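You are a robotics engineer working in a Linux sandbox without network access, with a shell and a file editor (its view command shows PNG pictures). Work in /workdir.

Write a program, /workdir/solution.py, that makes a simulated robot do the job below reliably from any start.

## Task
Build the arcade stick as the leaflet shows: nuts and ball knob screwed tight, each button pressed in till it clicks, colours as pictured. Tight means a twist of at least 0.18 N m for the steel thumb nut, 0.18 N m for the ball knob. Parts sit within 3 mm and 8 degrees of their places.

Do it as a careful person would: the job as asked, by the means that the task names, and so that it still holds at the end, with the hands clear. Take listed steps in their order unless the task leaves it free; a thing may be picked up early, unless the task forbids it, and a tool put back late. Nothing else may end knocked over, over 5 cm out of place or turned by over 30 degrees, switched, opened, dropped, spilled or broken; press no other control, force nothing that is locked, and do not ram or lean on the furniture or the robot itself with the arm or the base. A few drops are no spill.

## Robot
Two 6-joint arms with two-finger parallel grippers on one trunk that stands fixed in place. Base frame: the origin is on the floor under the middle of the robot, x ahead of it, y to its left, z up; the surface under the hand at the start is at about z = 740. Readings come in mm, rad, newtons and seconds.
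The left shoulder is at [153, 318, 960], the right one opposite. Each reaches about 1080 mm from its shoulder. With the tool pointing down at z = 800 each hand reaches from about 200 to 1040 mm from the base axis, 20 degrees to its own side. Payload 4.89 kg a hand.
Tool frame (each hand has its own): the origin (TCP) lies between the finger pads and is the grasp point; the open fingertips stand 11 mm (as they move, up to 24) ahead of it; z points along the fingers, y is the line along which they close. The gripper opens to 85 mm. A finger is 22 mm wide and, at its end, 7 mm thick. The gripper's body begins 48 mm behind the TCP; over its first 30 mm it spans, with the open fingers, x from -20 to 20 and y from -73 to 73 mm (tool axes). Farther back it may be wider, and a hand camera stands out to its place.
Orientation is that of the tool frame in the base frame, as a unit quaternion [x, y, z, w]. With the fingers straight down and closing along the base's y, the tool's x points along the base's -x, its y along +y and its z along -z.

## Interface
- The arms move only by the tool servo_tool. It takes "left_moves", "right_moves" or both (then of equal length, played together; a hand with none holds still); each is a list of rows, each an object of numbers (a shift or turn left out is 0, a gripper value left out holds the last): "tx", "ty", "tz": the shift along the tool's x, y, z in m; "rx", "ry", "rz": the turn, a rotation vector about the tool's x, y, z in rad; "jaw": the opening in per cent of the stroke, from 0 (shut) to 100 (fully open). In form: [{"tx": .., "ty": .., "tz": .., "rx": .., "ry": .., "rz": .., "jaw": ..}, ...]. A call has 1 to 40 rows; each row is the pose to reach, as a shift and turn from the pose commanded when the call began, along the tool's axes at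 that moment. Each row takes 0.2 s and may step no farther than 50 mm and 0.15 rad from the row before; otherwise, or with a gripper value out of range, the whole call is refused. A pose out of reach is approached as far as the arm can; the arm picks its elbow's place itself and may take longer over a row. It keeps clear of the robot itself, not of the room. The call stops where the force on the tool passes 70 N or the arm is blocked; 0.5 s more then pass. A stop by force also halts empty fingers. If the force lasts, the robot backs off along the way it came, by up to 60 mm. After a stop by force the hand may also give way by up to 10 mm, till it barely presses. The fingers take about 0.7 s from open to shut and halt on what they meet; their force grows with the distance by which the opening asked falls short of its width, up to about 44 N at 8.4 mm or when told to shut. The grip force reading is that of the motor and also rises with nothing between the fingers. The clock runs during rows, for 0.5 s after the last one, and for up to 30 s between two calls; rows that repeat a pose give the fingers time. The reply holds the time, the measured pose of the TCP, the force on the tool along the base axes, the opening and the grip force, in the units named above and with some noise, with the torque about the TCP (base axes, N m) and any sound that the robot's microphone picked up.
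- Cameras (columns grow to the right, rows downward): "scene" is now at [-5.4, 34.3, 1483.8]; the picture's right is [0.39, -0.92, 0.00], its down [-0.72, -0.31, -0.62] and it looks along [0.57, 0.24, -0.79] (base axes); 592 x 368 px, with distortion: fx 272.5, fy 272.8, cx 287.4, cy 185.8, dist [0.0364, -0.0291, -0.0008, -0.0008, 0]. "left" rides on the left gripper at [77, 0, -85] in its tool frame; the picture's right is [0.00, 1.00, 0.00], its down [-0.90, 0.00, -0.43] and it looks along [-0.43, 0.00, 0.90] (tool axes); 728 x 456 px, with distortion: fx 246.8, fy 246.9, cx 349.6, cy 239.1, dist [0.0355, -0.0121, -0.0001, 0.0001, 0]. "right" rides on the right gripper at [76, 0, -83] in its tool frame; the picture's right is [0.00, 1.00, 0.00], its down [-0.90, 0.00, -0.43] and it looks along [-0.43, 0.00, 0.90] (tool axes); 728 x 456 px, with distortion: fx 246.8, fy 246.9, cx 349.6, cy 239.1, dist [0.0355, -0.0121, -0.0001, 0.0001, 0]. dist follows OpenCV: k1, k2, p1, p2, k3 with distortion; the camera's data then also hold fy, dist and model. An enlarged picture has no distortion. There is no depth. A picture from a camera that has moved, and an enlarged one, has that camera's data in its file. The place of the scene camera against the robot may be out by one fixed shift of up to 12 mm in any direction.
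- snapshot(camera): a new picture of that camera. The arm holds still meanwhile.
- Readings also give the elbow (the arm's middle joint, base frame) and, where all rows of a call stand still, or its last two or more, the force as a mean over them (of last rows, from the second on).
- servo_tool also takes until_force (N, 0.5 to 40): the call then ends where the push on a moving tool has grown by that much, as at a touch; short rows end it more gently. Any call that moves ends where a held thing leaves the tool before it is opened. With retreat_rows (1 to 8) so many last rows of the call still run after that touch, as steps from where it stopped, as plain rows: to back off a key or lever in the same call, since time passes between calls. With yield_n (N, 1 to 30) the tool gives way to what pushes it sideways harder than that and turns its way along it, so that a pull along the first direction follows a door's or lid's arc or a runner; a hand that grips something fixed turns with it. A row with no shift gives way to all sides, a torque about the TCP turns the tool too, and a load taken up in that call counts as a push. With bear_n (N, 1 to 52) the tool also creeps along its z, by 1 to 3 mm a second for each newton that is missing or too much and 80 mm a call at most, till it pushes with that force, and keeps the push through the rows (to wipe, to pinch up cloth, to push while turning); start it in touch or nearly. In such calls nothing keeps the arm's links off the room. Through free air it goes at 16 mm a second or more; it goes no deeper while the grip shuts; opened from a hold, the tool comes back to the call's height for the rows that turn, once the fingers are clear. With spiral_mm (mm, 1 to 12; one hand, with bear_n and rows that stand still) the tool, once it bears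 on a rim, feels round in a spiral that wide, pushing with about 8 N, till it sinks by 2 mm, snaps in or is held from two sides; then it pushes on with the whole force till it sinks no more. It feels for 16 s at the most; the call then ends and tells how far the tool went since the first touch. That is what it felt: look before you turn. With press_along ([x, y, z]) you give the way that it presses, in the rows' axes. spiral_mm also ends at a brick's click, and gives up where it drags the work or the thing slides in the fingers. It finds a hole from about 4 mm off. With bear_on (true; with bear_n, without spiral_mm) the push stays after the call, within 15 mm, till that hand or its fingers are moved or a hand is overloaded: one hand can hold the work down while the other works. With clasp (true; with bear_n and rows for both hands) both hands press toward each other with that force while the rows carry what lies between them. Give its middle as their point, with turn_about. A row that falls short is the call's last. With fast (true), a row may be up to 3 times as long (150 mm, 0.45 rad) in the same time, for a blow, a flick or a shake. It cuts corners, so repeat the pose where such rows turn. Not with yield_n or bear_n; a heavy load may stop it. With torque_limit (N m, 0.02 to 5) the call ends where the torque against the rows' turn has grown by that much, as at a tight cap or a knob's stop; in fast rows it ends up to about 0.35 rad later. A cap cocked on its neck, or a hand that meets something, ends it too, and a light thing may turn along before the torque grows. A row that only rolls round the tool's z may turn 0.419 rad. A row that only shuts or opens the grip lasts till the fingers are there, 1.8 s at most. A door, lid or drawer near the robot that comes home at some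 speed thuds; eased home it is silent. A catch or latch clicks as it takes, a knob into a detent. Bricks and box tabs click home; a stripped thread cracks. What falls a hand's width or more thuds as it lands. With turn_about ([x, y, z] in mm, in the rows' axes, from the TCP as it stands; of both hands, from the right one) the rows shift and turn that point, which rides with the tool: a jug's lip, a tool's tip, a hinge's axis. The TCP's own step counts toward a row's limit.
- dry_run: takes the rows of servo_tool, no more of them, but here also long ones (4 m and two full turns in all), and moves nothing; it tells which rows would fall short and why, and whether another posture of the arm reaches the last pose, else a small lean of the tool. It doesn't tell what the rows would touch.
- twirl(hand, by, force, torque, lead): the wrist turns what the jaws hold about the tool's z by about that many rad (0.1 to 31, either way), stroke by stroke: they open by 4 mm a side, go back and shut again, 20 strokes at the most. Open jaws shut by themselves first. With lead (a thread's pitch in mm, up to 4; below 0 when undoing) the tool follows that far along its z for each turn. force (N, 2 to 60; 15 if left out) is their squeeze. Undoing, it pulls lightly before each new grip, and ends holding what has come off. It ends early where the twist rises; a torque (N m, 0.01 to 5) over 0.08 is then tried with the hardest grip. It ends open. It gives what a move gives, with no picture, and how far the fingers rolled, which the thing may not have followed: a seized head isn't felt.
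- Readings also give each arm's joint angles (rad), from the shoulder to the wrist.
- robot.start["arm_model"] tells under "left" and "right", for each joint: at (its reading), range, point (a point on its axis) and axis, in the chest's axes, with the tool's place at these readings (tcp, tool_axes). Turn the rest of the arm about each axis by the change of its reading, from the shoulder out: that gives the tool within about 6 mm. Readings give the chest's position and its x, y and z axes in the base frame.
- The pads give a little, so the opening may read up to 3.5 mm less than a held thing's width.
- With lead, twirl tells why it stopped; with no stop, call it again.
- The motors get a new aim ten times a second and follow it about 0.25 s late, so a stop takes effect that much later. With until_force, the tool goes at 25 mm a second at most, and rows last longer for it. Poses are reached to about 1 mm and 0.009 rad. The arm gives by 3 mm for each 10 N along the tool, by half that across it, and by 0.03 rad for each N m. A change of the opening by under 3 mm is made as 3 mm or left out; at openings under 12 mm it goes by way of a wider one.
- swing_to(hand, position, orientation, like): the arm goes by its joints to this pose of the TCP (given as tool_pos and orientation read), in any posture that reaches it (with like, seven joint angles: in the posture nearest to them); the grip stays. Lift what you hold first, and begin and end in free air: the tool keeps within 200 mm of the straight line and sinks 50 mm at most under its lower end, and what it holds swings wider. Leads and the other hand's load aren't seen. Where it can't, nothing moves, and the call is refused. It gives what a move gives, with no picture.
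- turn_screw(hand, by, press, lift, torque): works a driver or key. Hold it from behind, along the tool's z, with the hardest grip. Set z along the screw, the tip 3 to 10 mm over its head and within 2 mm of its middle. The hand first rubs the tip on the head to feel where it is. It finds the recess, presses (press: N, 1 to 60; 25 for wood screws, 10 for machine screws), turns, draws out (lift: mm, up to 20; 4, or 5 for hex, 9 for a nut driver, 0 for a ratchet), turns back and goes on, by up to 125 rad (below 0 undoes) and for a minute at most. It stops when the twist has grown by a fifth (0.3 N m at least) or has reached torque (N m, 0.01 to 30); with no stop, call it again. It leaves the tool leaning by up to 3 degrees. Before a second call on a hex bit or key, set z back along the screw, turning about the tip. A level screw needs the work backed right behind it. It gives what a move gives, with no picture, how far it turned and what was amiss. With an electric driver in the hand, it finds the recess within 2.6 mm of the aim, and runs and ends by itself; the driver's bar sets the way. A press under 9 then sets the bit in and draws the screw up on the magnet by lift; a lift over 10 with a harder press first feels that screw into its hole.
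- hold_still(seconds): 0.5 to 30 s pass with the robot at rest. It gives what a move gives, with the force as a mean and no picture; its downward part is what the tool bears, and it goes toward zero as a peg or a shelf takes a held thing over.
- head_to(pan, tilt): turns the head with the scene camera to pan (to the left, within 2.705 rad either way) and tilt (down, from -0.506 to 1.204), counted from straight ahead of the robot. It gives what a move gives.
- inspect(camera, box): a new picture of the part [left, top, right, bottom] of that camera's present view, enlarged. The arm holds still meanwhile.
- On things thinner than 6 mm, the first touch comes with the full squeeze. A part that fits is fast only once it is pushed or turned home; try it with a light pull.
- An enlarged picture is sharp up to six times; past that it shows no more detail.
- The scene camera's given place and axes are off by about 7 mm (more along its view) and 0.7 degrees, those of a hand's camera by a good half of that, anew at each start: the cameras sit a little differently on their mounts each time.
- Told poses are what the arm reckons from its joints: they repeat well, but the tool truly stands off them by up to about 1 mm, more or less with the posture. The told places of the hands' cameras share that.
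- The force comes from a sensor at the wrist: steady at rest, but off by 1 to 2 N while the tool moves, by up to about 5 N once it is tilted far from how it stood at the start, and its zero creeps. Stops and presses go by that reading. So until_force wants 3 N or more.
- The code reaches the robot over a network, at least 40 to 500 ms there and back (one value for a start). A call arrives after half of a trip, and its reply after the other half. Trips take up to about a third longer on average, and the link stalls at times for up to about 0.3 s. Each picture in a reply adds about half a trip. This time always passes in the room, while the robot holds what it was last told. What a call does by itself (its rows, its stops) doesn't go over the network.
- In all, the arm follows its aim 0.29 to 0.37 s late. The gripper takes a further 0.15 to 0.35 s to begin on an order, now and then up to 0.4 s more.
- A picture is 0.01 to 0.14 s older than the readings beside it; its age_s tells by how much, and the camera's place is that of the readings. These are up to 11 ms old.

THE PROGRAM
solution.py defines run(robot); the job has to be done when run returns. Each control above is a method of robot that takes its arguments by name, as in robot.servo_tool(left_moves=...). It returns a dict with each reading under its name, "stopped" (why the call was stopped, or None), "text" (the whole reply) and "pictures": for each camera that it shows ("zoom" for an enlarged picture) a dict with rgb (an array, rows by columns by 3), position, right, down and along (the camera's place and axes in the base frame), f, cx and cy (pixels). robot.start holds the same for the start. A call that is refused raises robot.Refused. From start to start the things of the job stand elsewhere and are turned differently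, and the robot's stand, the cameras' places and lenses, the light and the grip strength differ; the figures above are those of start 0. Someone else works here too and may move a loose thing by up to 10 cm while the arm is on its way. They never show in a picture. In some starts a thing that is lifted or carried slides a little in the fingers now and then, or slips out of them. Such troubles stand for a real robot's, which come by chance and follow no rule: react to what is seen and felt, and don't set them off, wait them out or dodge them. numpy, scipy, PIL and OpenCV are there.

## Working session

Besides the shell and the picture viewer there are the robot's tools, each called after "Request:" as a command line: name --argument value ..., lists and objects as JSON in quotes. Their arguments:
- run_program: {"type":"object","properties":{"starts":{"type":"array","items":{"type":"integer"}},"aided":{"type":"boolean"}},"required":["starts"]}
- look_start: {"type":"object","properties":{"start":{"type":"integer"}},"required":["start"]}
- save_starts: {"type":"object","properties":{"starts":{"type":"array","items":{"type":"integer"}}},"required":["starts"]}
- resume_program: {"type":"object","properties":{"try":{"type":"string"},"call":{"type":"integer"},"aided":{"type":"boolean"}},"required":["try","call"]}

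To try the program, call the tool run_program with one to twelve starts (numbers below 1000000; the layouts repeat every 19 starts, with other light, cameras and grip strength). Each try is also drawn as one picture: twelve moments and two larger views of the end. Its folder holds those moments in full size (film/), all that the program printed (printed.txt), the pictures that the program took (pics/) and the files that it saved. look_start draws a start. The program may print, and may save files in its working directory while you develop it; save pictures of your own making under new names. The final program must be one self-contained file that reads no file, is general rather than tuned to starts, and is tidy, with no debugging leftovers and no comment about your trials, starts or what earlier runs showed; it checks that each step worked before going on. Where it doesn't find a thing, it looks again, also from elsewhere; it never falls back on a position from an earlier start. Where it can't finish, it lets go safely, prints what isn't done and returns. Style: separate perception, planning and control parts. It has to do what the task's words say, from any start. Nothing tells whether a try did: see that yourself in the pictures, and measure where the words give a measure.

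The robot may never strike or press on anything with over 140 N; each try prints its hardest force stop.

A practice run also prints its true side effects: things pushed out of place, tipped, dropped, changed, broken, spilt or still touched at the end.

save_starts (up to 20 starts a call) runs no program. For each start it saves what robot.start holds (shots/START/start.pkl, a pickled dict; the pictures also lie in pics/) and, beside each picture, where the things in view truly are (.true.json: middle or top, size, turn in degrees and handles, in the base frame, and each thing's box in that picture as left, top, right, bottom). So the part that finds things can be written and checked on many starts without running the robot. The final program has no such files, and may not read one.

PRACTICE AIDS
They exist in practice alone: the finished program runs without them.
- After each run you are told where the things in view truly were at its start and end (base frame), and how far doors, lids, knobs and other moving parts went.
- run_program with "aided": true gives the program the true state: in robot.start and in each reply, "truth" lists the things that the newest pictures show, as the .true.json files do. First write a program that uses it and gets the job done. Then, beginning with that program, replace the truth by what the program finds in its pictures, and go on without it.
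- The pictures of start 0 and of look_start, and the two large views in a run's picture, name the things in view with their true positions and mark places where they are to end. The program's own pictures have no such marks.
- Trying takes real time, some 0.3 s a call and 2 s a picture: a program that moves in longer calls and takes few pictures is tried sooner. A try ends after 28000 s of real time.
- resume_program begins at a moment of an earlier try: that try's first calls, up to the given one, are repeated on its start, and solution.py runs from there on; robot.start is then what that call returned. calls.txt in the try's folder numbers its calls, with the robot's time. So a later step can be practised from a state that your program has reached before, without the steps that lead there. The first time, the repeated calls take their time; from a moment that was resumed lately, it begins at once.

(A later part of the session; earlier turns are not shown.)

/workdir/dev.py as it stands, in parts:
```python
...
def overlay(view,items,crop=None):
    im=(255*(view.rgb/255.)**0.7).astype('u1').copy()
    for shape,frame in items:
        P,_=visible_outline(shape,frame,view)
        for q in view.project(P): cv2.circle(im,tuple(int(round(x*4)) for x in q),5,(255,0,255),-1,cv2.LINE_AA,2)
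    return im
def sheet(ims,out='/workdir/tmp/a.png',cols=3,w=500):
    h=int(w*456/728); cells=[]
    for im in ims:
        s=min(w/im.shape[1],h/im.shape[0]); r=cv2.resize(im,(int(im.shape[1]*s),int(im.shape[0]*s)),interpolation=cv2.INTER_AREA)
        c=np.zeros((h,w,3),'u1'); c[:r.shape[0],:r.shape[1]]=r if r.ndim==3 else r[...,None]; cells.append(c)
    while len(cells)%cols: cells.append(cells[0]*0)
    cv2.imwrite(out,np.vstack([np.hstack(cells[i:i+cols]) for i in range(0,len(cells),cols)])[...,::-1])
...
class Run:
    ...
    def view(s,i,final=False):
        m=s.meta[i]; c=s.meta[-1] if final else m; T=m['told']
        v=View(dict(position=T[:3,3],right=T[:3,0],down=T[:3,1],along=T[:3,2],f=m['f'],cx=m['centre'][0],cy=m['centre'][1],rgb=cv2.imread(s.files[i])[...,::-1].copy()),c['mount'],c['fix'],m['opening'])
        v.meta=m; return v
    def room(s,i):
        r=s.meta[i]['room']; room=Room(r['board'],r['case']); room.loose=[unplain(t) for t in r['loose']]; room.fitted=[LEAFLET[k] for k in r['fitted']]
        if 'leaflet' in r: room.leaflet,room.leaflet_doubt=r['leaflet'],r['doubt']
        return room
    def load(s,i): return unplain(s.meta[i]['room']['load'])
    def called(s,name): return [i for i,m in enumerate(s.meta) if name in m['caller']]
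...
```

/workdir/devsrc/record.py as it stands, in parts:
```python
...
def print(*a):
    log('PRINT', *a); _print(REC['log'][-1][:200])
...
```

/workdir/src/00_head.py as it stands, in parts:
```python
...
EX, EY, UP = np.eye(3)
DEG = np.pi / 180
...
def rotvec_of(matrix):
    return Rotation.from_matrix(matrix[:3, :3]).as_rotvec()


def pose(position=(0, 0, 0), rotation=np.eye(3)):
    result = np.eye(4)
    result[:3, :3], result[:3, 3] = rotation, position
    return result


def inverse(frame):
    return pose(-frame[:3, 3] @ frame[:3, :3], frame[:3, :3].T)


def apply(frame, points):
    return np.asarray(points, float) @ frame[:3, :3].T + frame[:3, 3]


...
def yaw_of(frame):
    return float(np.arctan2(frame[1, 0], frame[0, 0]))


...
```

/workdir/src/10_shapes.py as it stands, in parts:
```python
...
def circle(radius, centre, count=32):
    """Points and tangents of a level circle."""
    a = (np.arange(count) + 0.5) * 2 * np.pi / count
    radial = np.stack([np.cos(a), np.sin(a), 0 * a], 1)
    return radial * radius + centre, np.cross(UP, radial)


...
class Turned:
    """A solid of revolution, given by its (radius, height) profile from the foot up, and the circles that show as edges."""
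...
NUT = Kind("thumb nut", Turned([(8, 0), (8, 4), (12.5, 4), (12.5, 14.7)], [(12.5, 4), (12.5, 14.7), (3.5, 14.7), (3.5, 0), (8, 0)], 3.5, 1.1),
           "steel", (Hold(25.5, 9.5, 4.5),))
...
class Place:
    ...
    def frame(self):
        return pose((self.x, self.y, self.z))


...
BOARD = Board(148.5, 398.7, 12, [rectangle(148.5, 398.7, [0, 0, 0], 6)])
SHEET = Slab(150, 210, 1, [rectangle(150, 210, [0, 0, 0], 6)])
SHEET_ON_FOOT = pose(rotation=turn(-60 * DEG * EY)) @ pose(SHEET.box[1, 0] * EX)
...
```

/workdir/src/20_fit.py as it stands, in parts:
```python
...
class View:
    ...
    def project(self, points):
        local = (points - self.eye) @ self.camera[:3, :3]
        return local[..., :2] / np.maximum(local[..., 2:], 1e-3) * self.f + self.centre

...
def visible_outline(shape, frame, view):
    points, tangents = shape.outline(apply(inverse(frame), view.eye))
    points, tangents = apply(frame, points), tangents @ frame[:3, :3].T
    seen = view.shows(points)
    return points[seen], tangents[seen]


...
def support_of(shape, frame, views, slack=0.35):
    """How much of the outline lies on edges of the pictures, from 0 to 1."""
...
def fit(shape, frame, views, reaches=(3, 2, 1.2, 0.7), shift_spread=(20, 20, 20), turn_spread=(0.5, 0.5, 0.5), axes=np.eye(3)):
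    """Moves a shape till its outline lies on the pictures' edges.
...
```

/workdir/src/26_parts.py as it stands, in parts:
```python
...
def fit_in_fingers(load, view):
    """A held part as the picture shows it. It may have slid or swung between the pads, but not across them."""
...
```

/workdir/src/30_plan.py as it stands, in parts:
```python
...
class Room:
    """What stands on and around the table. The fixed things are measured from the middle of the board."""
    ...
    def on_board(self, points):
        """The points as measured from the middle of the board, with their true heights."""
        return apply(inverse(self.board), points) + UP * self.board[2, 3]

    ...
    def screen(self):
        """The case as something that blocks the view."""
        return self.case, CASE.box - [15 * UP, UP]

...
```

View /workdir/tmp/a.png

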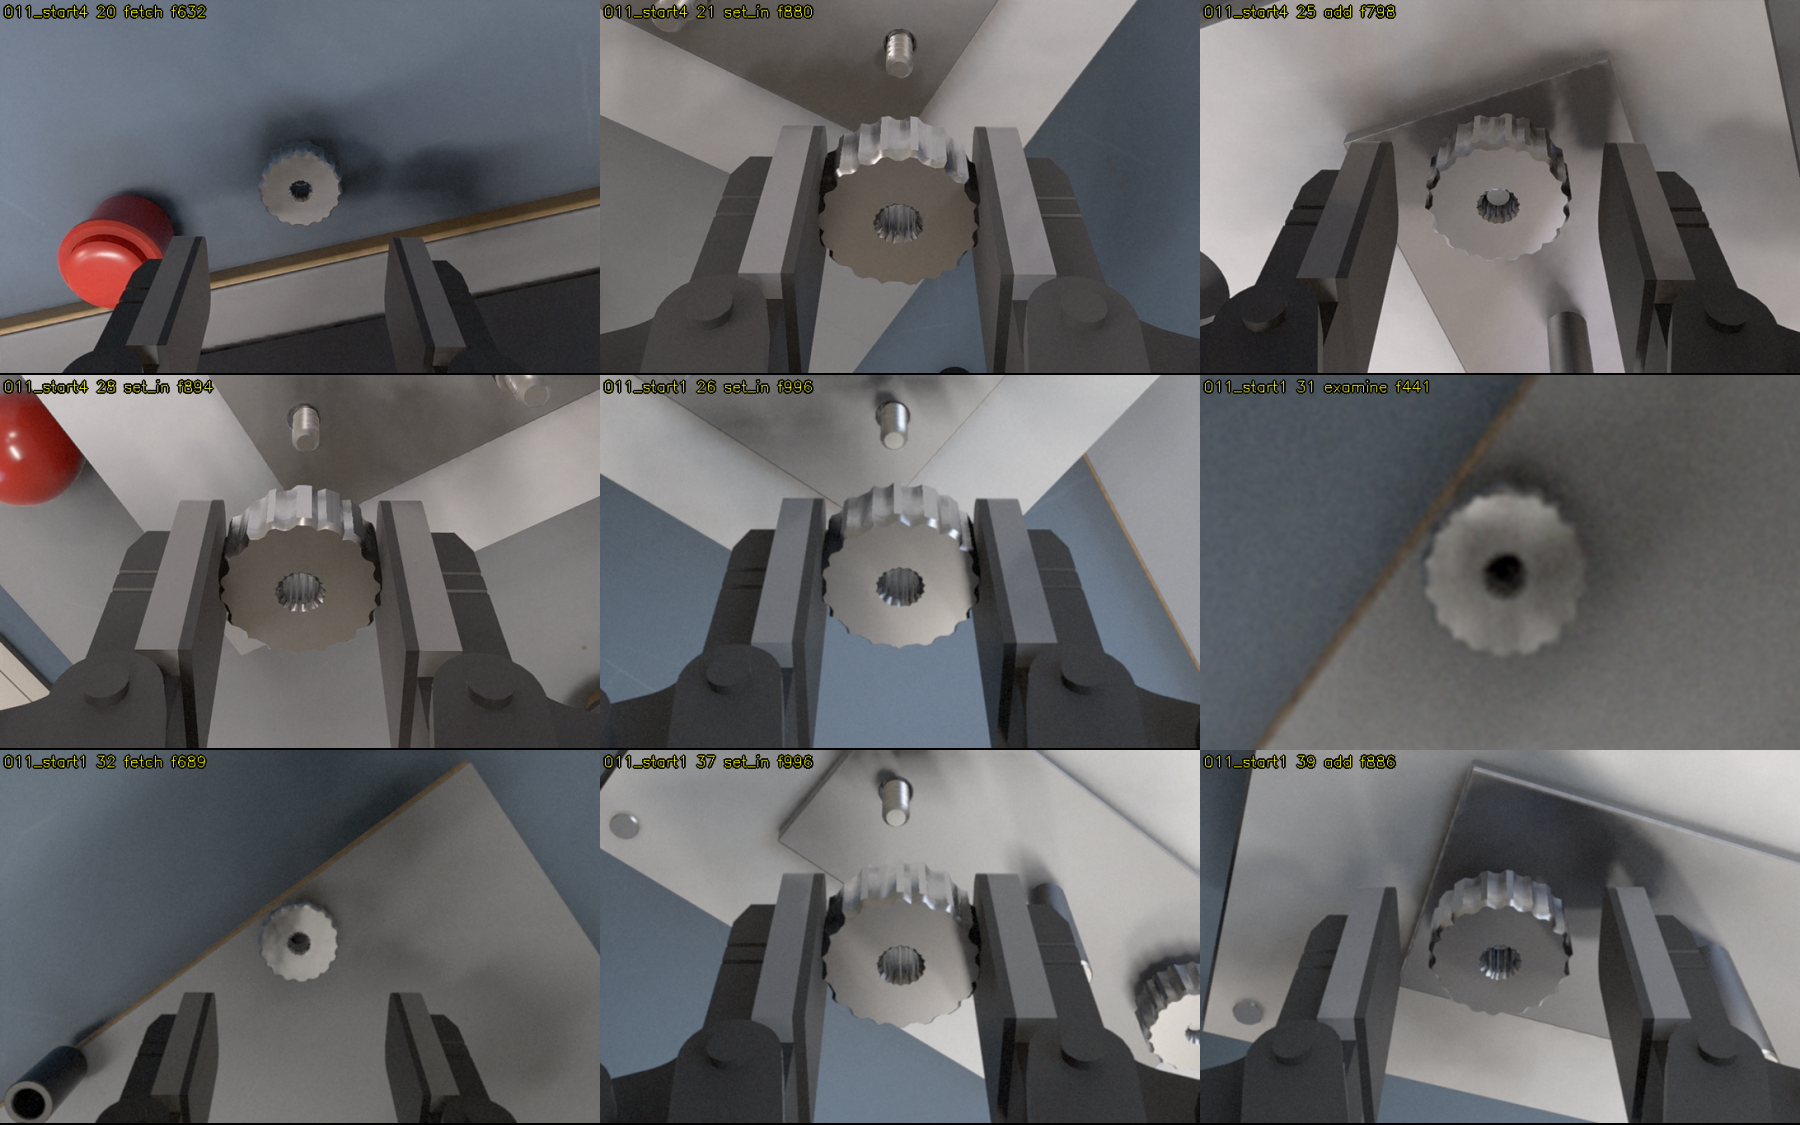

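```bash
cd /workdir && cat > tmp/q2.py <<'E'
import sys; sys.path.insert(0,'/workdir')
from dev import *
seen={}
r=Run('011_start1')
for m in r.meta:
    for t in m['truth']: seen.setdefault(t['name'],t)
for t in seen.values(): print(t)
ims=[]
def ortho(v,c,z,R=16,s=20):
    g=(np.arange(2*R*s)/s-R); X,Y=np.meshgrid(g,g); P=apply(c,np.stack([X,Y,0*X+z],-1)); q=v.project(P).astype('f4')
    im=cv2.remap((255*(v.rgb/255.)**0.7).astype('u1'),q[...,0],q[...,1],cv2.INTER_CUBIC); return im
for n,i,zf in (('011_start1',26,25.6),('011_start4',21,23.9),('011_start1',37,24.9)):
    r=Run(n); v=r.view(i); T=v.tool@pose([0,0,zf],np.diag([1.,-1,-1]))
    f=fit(Turned([(3.8,0),(3.8,14.7)],[(3.8,14.7),(11.6,14.7)]),T,[v],(3,2,1,.7),(3,3,0.01),(1e-3,)*3); print(n,i,(inverse(v.tool)@f)[:3,3])
    for z in (14.7,4):
        im=ortho(v,f,z)
        for rad in (3.5,4,11,12,13): cv2.circle(im,(320,320),int(rad*20),(255,0,255),1)
        ims.append(im)
cv2.imwrite('tmp/a.png',np.vstack([np.hstack(ims[0::2]),np.hstack(ims[1::2])])[...,::-1])
E
python3 tmp/q2.py
```

```text
{'name': 'arcade stick case', 'centre': [574.0, 374.0, 782.0], 'size': [300.0, 192.0, 66.0], 'yaw': 23.0, 'tilt': 2, 'foot_top_z': [743.0, 821.0]}
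{'name': 'lever unit', 'centre': [774.0, 690.0, 788.0], 'size': [54.0, 120.0, 72.0], 'yaw': -60.0, 'tilt': 0, 'foot_top_z': [752.0, 824.0]}
{'name': 'shaft sleeve', 'centre': [544.0, 571.0, 767.0], 'size': [15.0, 14.0, 30.0], 'yaw': -97.0, 'tilt': 0, 'foot_top_z': [752.0, 781.0]}
{'name': 'dust washer', 'centre': [671.0, 619.0, 765.0], 'size': [40.0, 40.0, 3.0], 'yaw': -90.0, 'tilt': 0, 'foot_top_z': [764.0, 767.0]}
{'name': 'steel thumb nut', 'centre': [555.0, 664.0, 759.0], 'size': [26.0, 26.0, 15.0], 'yaw': -51.0, 'tilt': 0, 'foot_top_z': [752.0, 767.0]}
{'name': 'ball knob', 'centre': [662.0, 788.0, 756.0], 'size': [35.0, 35.0, 32.0], 'yaw': -155.0, 'tilt': 0, 'foot_top_z': [740.0, 773.0]}
{'name': 'blue arcade button', 'centre': [614.0, 120.0, 766.0], 'size': [33.0, 33.0, 29.0], 'yaw': 167.0, 'tilt': 0, 'foot_top_z': [752.0, 781.0]}
{'name': 'red arcade button', 'centre': [834.0, -80.0, 754.0], 'size': [33.0, 33.0, 29.0], 'yaw': 60.0, 'tilt': 0, 'foot_top_z': [740.0, 769.0]}
{'name': 'yellow arcade button', 'centre': [787.0, 168.0, 766.0], 'size': [33.0, 33.0, 29.0], 'yaw': -59.0, 'tilt': 0, 'foot_top_z': [752.0, 781.0]}
{'name': 'green arcade button', 'centre': [506.0, -60.0, 754.0], 'size': [33.0, 33.0, 29.0], 'yaw': -95.0, 'tilt': 0, 'foot_top_z': [740.0, 769.0]}
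{'name': 'small white button', 'centre': [834.0, 69.0, 766.0], 'size': [27.0, 27.0, 29.0], 'yaw': -110.0, 'tilt': 0, 'foot_top_z': [752.0, 781.0]}
011_start1 26 [ 2.56  0.12 25.65]
011_start4 21 [ 2.08 -0.18 23.9 ]
011_start1 37 [ 2.37  0.32 24.96]
```

View /workdir/tmp/a.png

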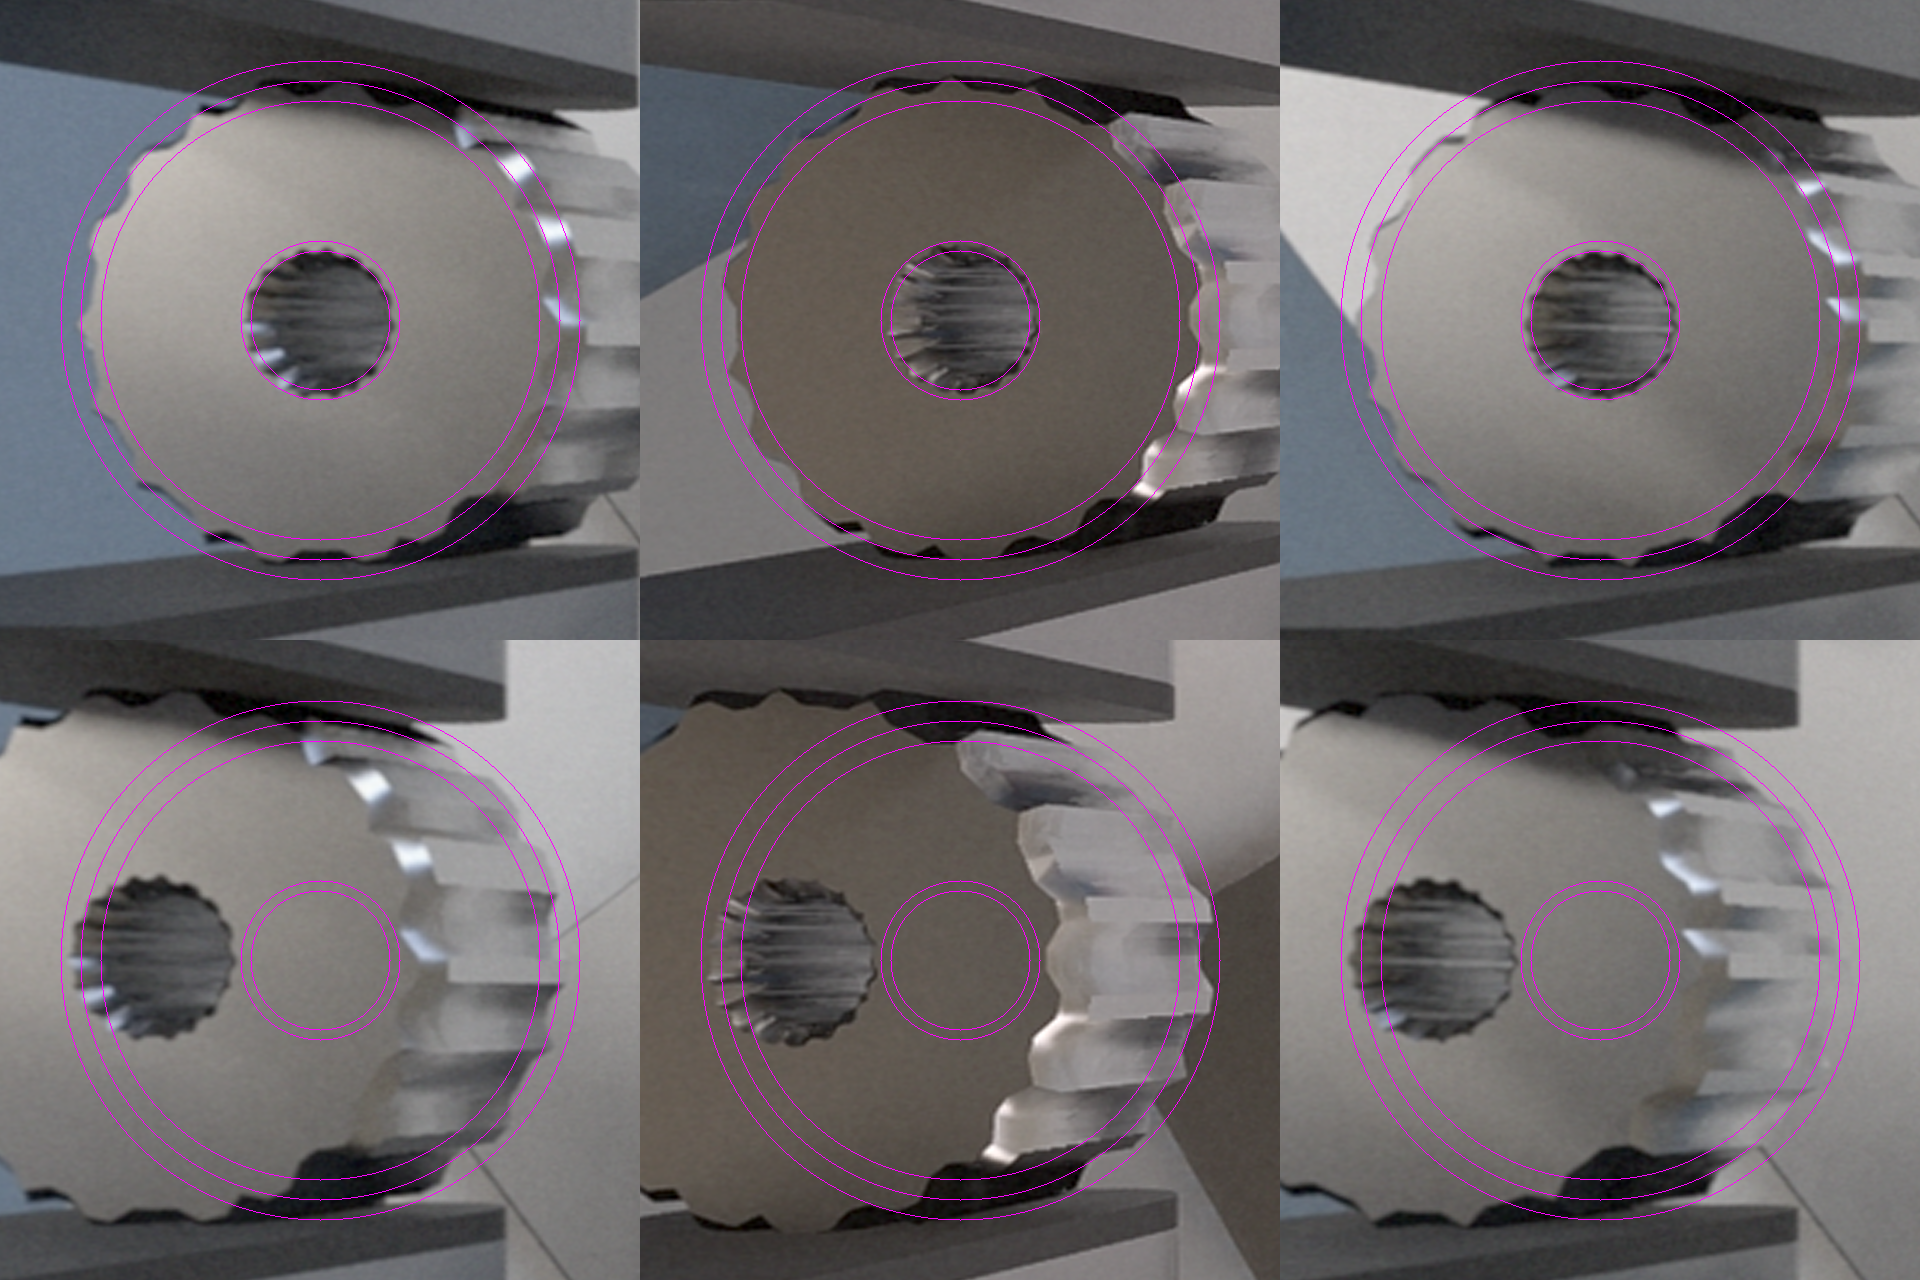

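```bash
cd /workdir && cat > tmp/q3.py <<'E'
import sys; sys.path.insert(0,'/workdir')
from dev import *
r=Run('011_start4'); ims=[]
I=[i for i in r.called('aim') if 'close_view' in r.meta[i]['caller']]
for i in I:
    v=r.view(i); L=r.load(i); f=fit_in_fingers(L,v); print(i,L.kind.name,L.middle,f.middle,rotvec_of(f.frame@inverse(L.frame))/DEG,round(f.score,2))
    if len(ims)<6 and (L.kind.name not in [x[0] for x in ims]) and L.kind is not NUT:
        im=cv2.resize((255*(v.rgb/255.)**0.6).astype('u1'),None,fx=1.5,fy=1.5,interpolation=cv2.INTER_CUBIC)
        P,_=visible_outline(L.kind.shape,v.tool@f.frame,v)
        for q in v.project(P): cv2.circle(im,tuple(int(round((x*1.5+.25)*4)) for x in q),6,(255,0,255),-1,cv2.LINE_AA,2)
        ims.append((L.kind.name,im[40:640,230:860]))
cv2.imwrite('tmp/a.png',np.vstack([np.hstack([x[1] for x in ims[:3]]),np.hstack([x[1] for x in ims[3:6]])])[...,::-1])
E
python3 tmp/q3.py
```

```text
17 lever unit [ 0.   -0.   32.24] [ 0.15 -0.35 32.25] [-0.05  0.45 -0.11] 0.74
21 thumb nut [-0.09  0.   21.46] [-0.99  0.09 21.01] [0.04 1.08 0.  ] 0.53
28 thumb nut [-0.37 -0.   21.94] [ 0.64  0.15 21.02] [-0.02  3.35  0.  ] 0.59
35 shaft sleeve [-0.25 -0.   23.68] [-0.43 -0.02 24.13] [ 0.09  0.79 -0.  ] 0.86
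39 dust washer [ 0.08 -0.   18.94] [ 0.17 -0.09 19.31] [ 0.25 -0.29  0.  ] 0.84
54 ball knob [-0.25 -0.   14.93] [ 0.73 -0.09 14.2 ] [ 0.  0. -0.] 0.97
61 white button [-0.19 -0.   23.52] [ 1.   -0.13 22.98] [ 0.2  -0.65  0.  ] 0.76
65 white button [-0.34  0.   24.12] [ 0.45 -0.04 23.92] [-0.19 -0.81  0.  ] 0.76
71 white button [ 0.15  0.   23.82] [ 0.64  0.04 23.87] [-0.2  -0.78 -0.  ] 0.76
75 blue button [-0.04  0.   23.47] [ 0.45 -0.12 23.89] [ 0.2  -0.66 -0.02] 0.81
79 red button [-0.1  -0.   23.28] [ 0.48 -0.08 23.37] [ 0.08 -0.57  0.  ] 0.83
83 yellow button [-0.53  0.   23.08] [ 0.02  0.04 22.69] [-0.47 -1.15 -0.  ] 0.78
87 green button [ 0.23 -0.   22.96] [ 0.95 -0.07 23.26] [-0.03 -0.56 -0.  ] 0.81
91 green button [ 0.66  0.   23.13] [ 1.68 -0.04 22.31] [-0.06 -0.77  0.  ] 0.81
95 yellow button [ 0.54 -0.   23.67] [ 0.81 -0.11 23.81] [ 0.2  -0.55  0.  ] 0.82
99 red button [ 0.24  0.   22.93] [ 0.51 -0.06 23.37] [-0.06 -0.82 -0.  ] 0.84
103 blue button [-0.34  0.   23.  ] [ 0.11 -0.07 23.28] [-0.06 -0.6   0.  ] 0.84
```

View /workdir/tmp/a.png

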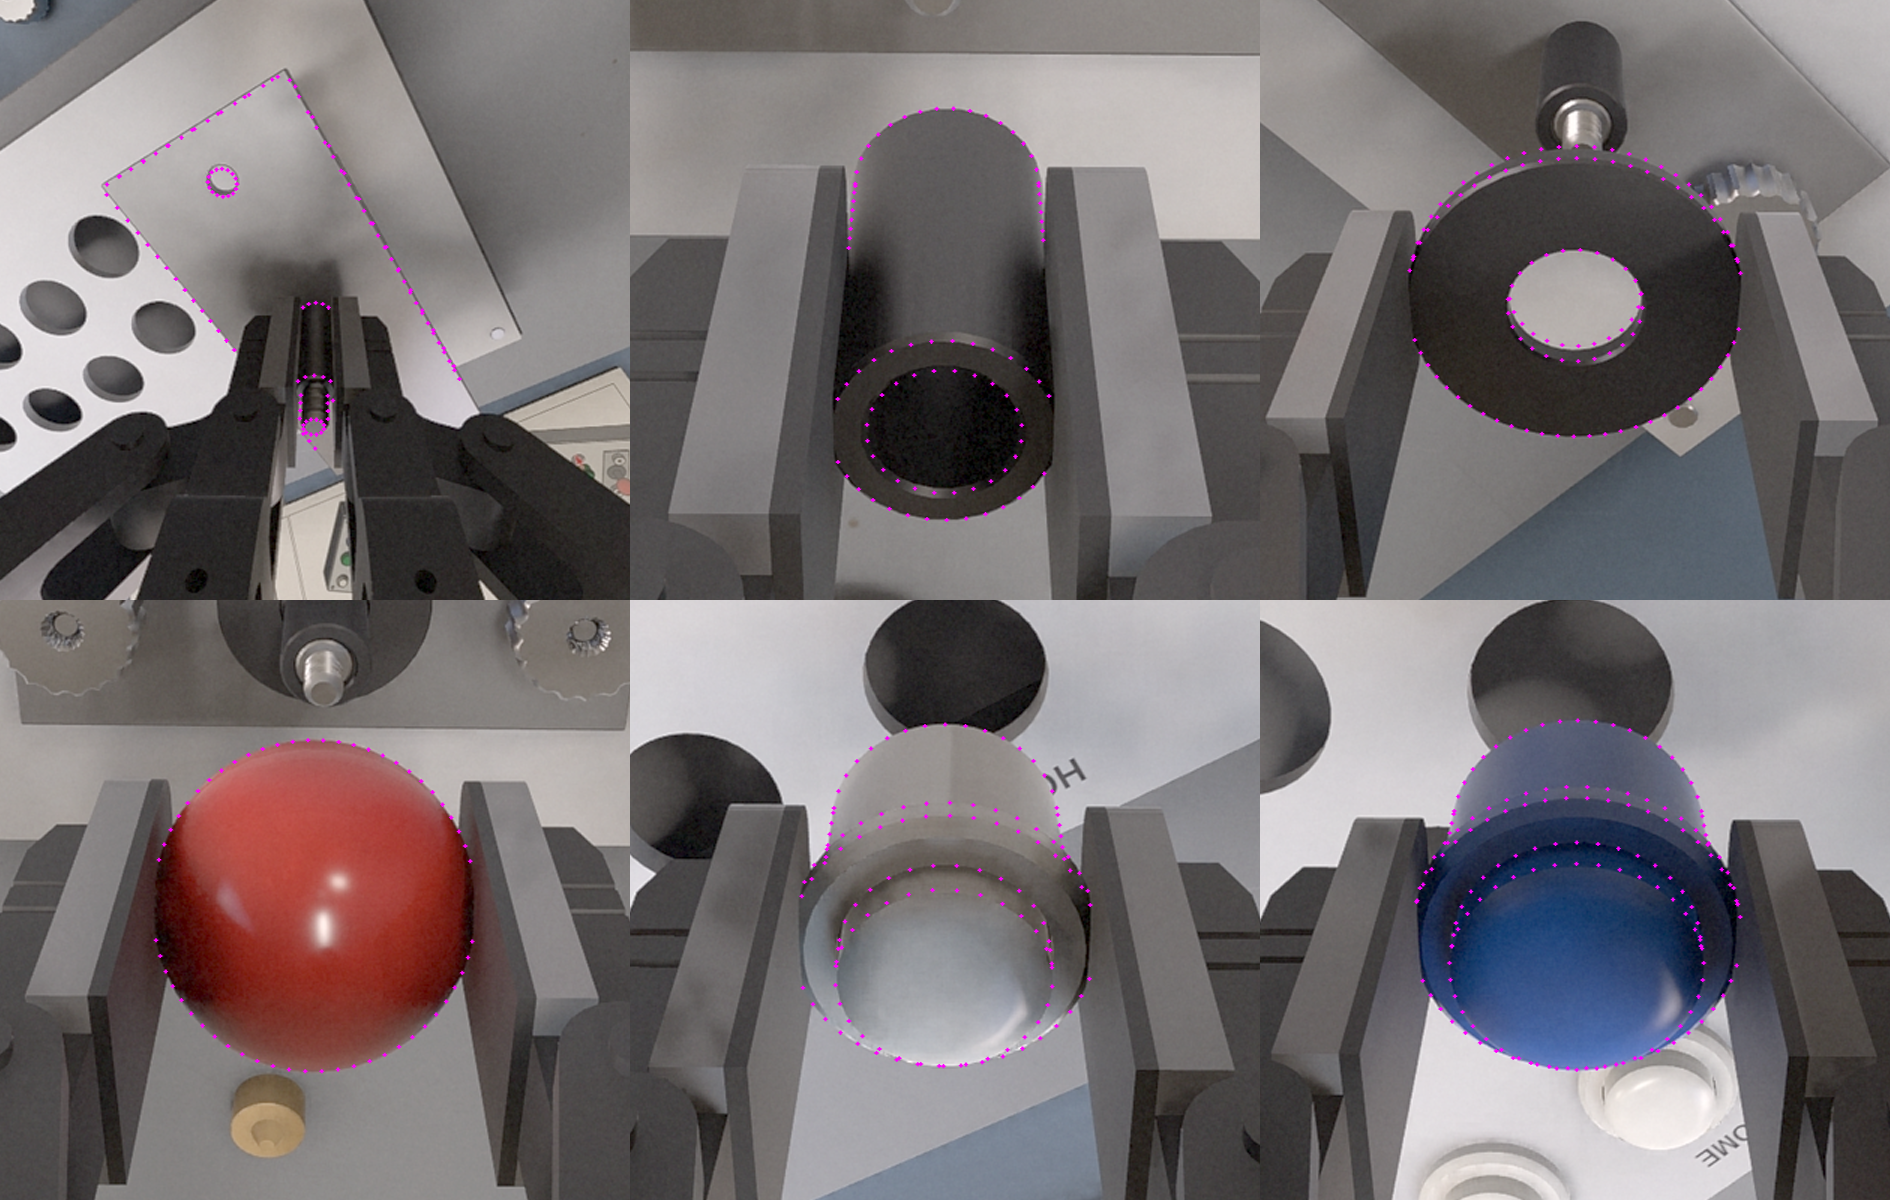

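```bash
cd /workdir && grep "step': 1.5\|spiral\|snap" runs/011_start4/log.txt | tail -28 | cut -c1-130; cat > tmp/q4.py <<'E'
import sys; sys.path.insert(0,'/workdir')
from dev import *
ims=[]
for n in ('011_start4','011_start1','011_start2'):
    r=Run(n); room=r.room(20); print(room.on_board(room.leaflet[:3,3]),yaw_of(room.leaflet)/DEG,room.leaflet_doubt, room.board[:3,3])
    for i in (0,7):
        v=r.view(i,True); ims.append(overlay(v,[(SHEET,room.leaflet@SHEET_ON_FOOT),(BOARD,room.board)]))
sheet(ims,cols=2,w=728)
E
python3 tmp/q4.py
```

```text
[569 s c141 p41] feel ([555.9 586.1 831.8] 10) {'step': 1.5} -> 0.75 at [556.  586.4 831.1] F[ 1.2 -0.2  0.6] w40.0 q1.76   
[664 s c180 p56] feel ([555.6 586.3 863.5] 10) {'step': 1.5} -> 6.47 at [556.1 585.6 869.9] F[ 0.7 -1.   0.4] w34.6 q0.99 stopped 
[866 s c212 p63] feel ([627.6 456.4 828.6] 10) {'step': 1.5} -> 8.26 at [627.4 456.7 836.9] F[-0.3 -0.3  0.5] w27.2 q-0.82 stopped
[870 s c213 p63] bear (10 [ 0. -0. -1.]) {'spiral_mm': 3} -> None at [626.9 456.8 826. ] F[1.  0.4 0.8] w27.2 q-0.83 stopped in ro
[883 s c219 p63]     heard: snap
[911 s c236 p67] feel ([627.1 415.6 828.1] 10) {'step': 1.5} -> 9.55 at [627.4 416.  837.6] F[ 0.8 -0.4  0.3] w27.2 q-1.01 stopped
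[915 s c237 p67] bear (10 [ 0. -0. -1.]) {'spiral_mm': 3} -> None at [626.8 415.7 826.2] F[0.9 0.2 1.9] w27.2 q-1.01 stopped in ro
[925 s c242 p67]     heard: snap
[984 s c273 p73] feel ([627.1 374.1 828.1] 10) {'step': 1.5} -> 9.54 at [627.3 374.1 837.6] F[0.8 0.1 0.9] w27.2 q-1.20 stopped in
[988 s c274 p73] bear (10 [ 0. -0. -1.]) {'spiral_mm': 3} -> None at [626.6 374.7 825.9] F[ 0.8 -0.2  1.1] w27.2 q-1.20 stopped in
[1001 s c280 p73]     heard: snap
[1027 s c297 p77] feel ([565.  497.8 828.2] 10) {'step': 1.5} -> 0.46 at [564.8 498.  827.9] F[ 1.2 -0.6  0.5] w33.3 q-1.20   
[1040 s c303 p77]     heard: snap
[1068 s c320 p81] feel ([577.2 456.6 827.6] 10) {'step': 1.5} -> 8.50 at [577.2 456.4 836.1] F[1.1 0.3 0.6] w33.3 q-1.11 stopped i
[1087 s c321 p81] bear (10 [ 0. -0. -1.]) {'spiral_mm': 3} -> None at [576.6 457.6 825.7] F[ 2.  -2.   9.5] w33.3 q-1.10  the left
[1104 s c329 p81]     heard: snap
[1130 s c345 p85] feel ([577.4 416.  828.5] 10) {'step': 1.5} -> 0.30 at [577.6 416.  828.3] F[1.  0.  0.4] w32.6 q-1.55   
[1140 s c350 p85]     heard: snap
[1167 s c367 p89] feel ([571.2 374.3 827.7] 10) {'step': 1.5} -> 0.82 at [570.9 374.7 828.4] F[0.9 0.  0.1] w32.6 q-1.74   
[1183 s c374 p89]     heard: snap
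[1217 s c392 p93] feel ([518.1 503.  828. ] 10) {'step': 1.5} -> 0.67 at [518.6 502.6 828.1] F[ 1.8 -3.7  1.5] w32.6 q2.15   
[1230 s c398 p93]     heard: snap
[1256 s c414 p97] feel ([531.2 461.6 827.9] 10) {'step': 1.5} -> 0.34 at [531.5 461.6 828.1] F[ 1.3 -0.9  0.6] w32.6 q1.97   
[1269 s c420 p97]     heard: snap
[1301 s c438 p101] feel ([531.6 419.7 830.8] 10) {'step': 1.5} -> 0.73 at [532.  420.1 831.3] F[ 0.6 -0.6  1. ] w33.3 q-2.13   
[1312 s c443 p101]     heard: snap
[1340 s c460 p105] feel ([525.6 379.2 827.7] 10) {'step': 1.5} -> 0.32 at [525.5 379.4 827.5] F[ 1.5 -0.3  0.3] w33.3 q-2.56   
[1350 s c465 p105]     heard: snap
[ 178.82 -114.07  744.48] 1.102471437860913 [2. 2.] [590.56 490.97 751.97]
[171.65  -8.79 744.51] 2.6524768944184602 [2. 2.] [690.28 342.24 751.99]
[164.97   3.95 744.49] -1.7872968052447236 [2. 2.] [639.95 390.2  751.99]
```

View /workdir/tmp/a.png

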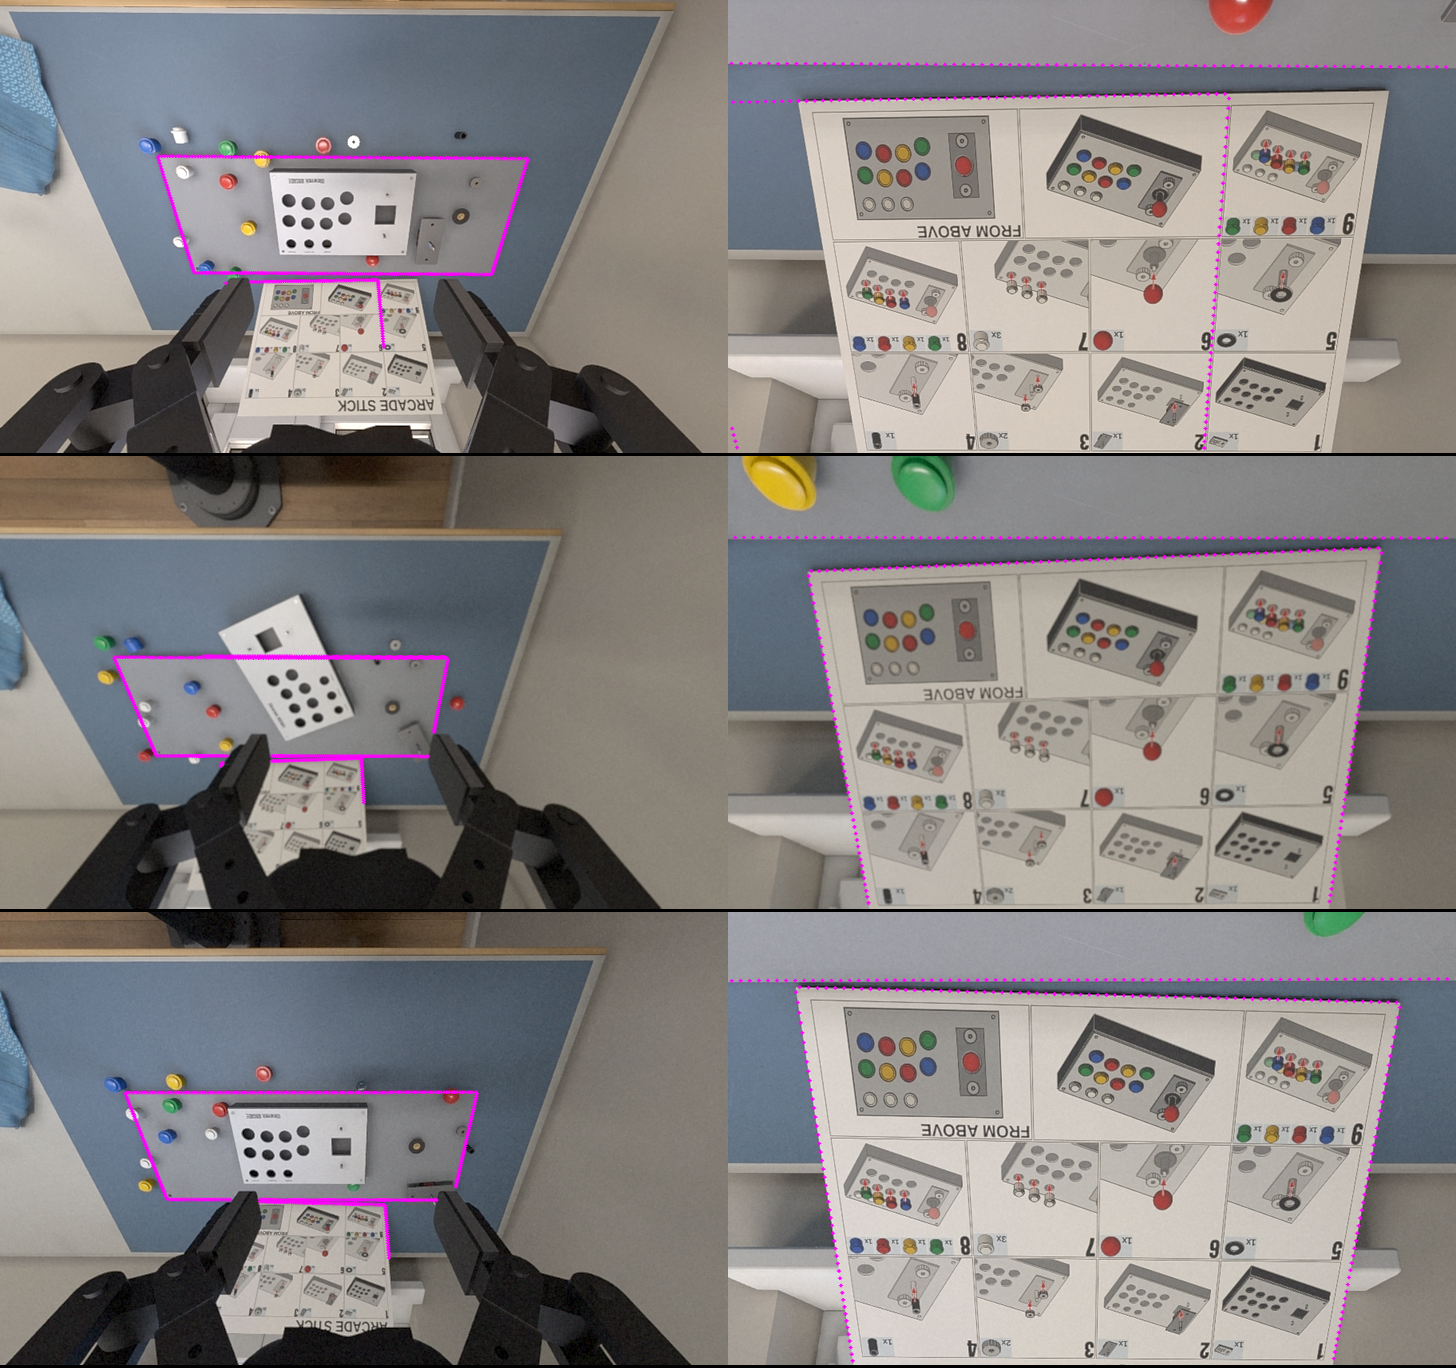

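```bash
cd /workdir && cat > tmp/q5.py <<'E'
import sys; sys.path.insert(0,'/workdir')
from dev import *
for n in ('011_start4','011_start1'):
    r=Run(n); room=r.room(20); views=[r.view(i,True) for i in (0,7)]
    for v in views: v.screens=[room.screen()]
    expected=room.board@pose(Room.LEAFLET_FOOT)
    for y in range(-105,106,15):
        s=fit(SHEET, expected @ pose(EY * y) @ SHEET_ON_FOOT, views, (14, 9, 6, 4, 2.5), (15, 15, 0.05), (1e-3, 1e-3, 0.05))
        print(y,room.on_board((s@inverse(SHEET_ON_FOOT))[:3,3]),[(round(support_of(SHEET,s,[v],0.7),2),len(visible_outline(SHEET,s,v)[0])) for v in views])
E
python3 tmp/q5.py
```

```text
-105 [ 178.82 -114.08  744.48] [(0.63, 89), (0.81, 109)]
-90 [178.35 -94.3  744.48] [(0.58, 91), (0.47, 125)]
-75 [178.02 -80.87 744.48] [(0.55, 93), (0.45, 136)]
-60 [177.39 -56.72 744.47] [(0.61, 97), (0.4, 156)]
-45 [177.26 -51.94 744.48] [(0.58, 98), (0.41, 160)]
-30 [176.85 -36.23 744.48] [(0.58, 103), (0.43, 160)]
-15 [175.55  -3.82 744.47] [(0.64, 127), (0.79, 160)]
0 [175.55  -3.8  744.47] [(0.64, 127), (0.79, 160)]
15 [175.56  -3.77 744.47] [(0.64, 127), (0.8, 160)]
30 [175.48  22.28 744.47] [(0.57, 117), (0.43, 160)]
45 [174.95  43.78 744.47] [(0.51, 102), (0.42, 157)]
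60 [174.59  58.04 744.47] [(0.51, 98), (0.45, 144)]
75 [174.24  72.1  744.47] [(0.52, 96), (0.46, 132)]
90 [173.93  86.81 744.47] [(0.52, 93), (0.48, 118)]
105 [173.5  103.66 744.47] [(0.54, 91), (0.77, 104)]
-105 [ 176.6  -116.36  744.5 ] [(0.45, 76), (0.69, 123)]
-90 [175.61 -94.53 744.49] [(0.43, 76), (0.45, 140)]
-75 [175.23 -86.55 744.5 ] [(0.38, 77), (0.42, 146)]
-60 [173.85 -56.8  744.49] [(0.45, 77), (0.41, 160)]
-45 [173.6  -51.52 744.5 ] [(0.46, 77), (0.42, 160)]
-30 [173.03 -39.29 744.5 ] [(0.5, 77), (0.41, 160)]
-15 [171.67  -8.81 744.49] [(0.75, 69), (0.94, 160)]
0 [171.66  -8.79 744.5 ] [(0.75, 69), (0.94, 160)]
15 [171.65  -8.79 744.51] [(0.75, 69), (0.94, 160)]
30 [170.27  21.82 744.5 ] [(0.57, 71), (0.49, 160)]
45 [169.34  42.59 744.49] [(0.54, 74), (0.42, 156)]
60 [168.8   53.89 744.49] [(0.54, 76), (0.46, 145)]
75 [168.17  68.1  744.49] [(0.52, 79), (0.47, 132)]
90 [166.66  99.03 744.48] [(0.54, 85), (0.75, 105)]
105 [166.66  99.06 744.5 ] [(0.54, 85), (0.75, 105)]
```

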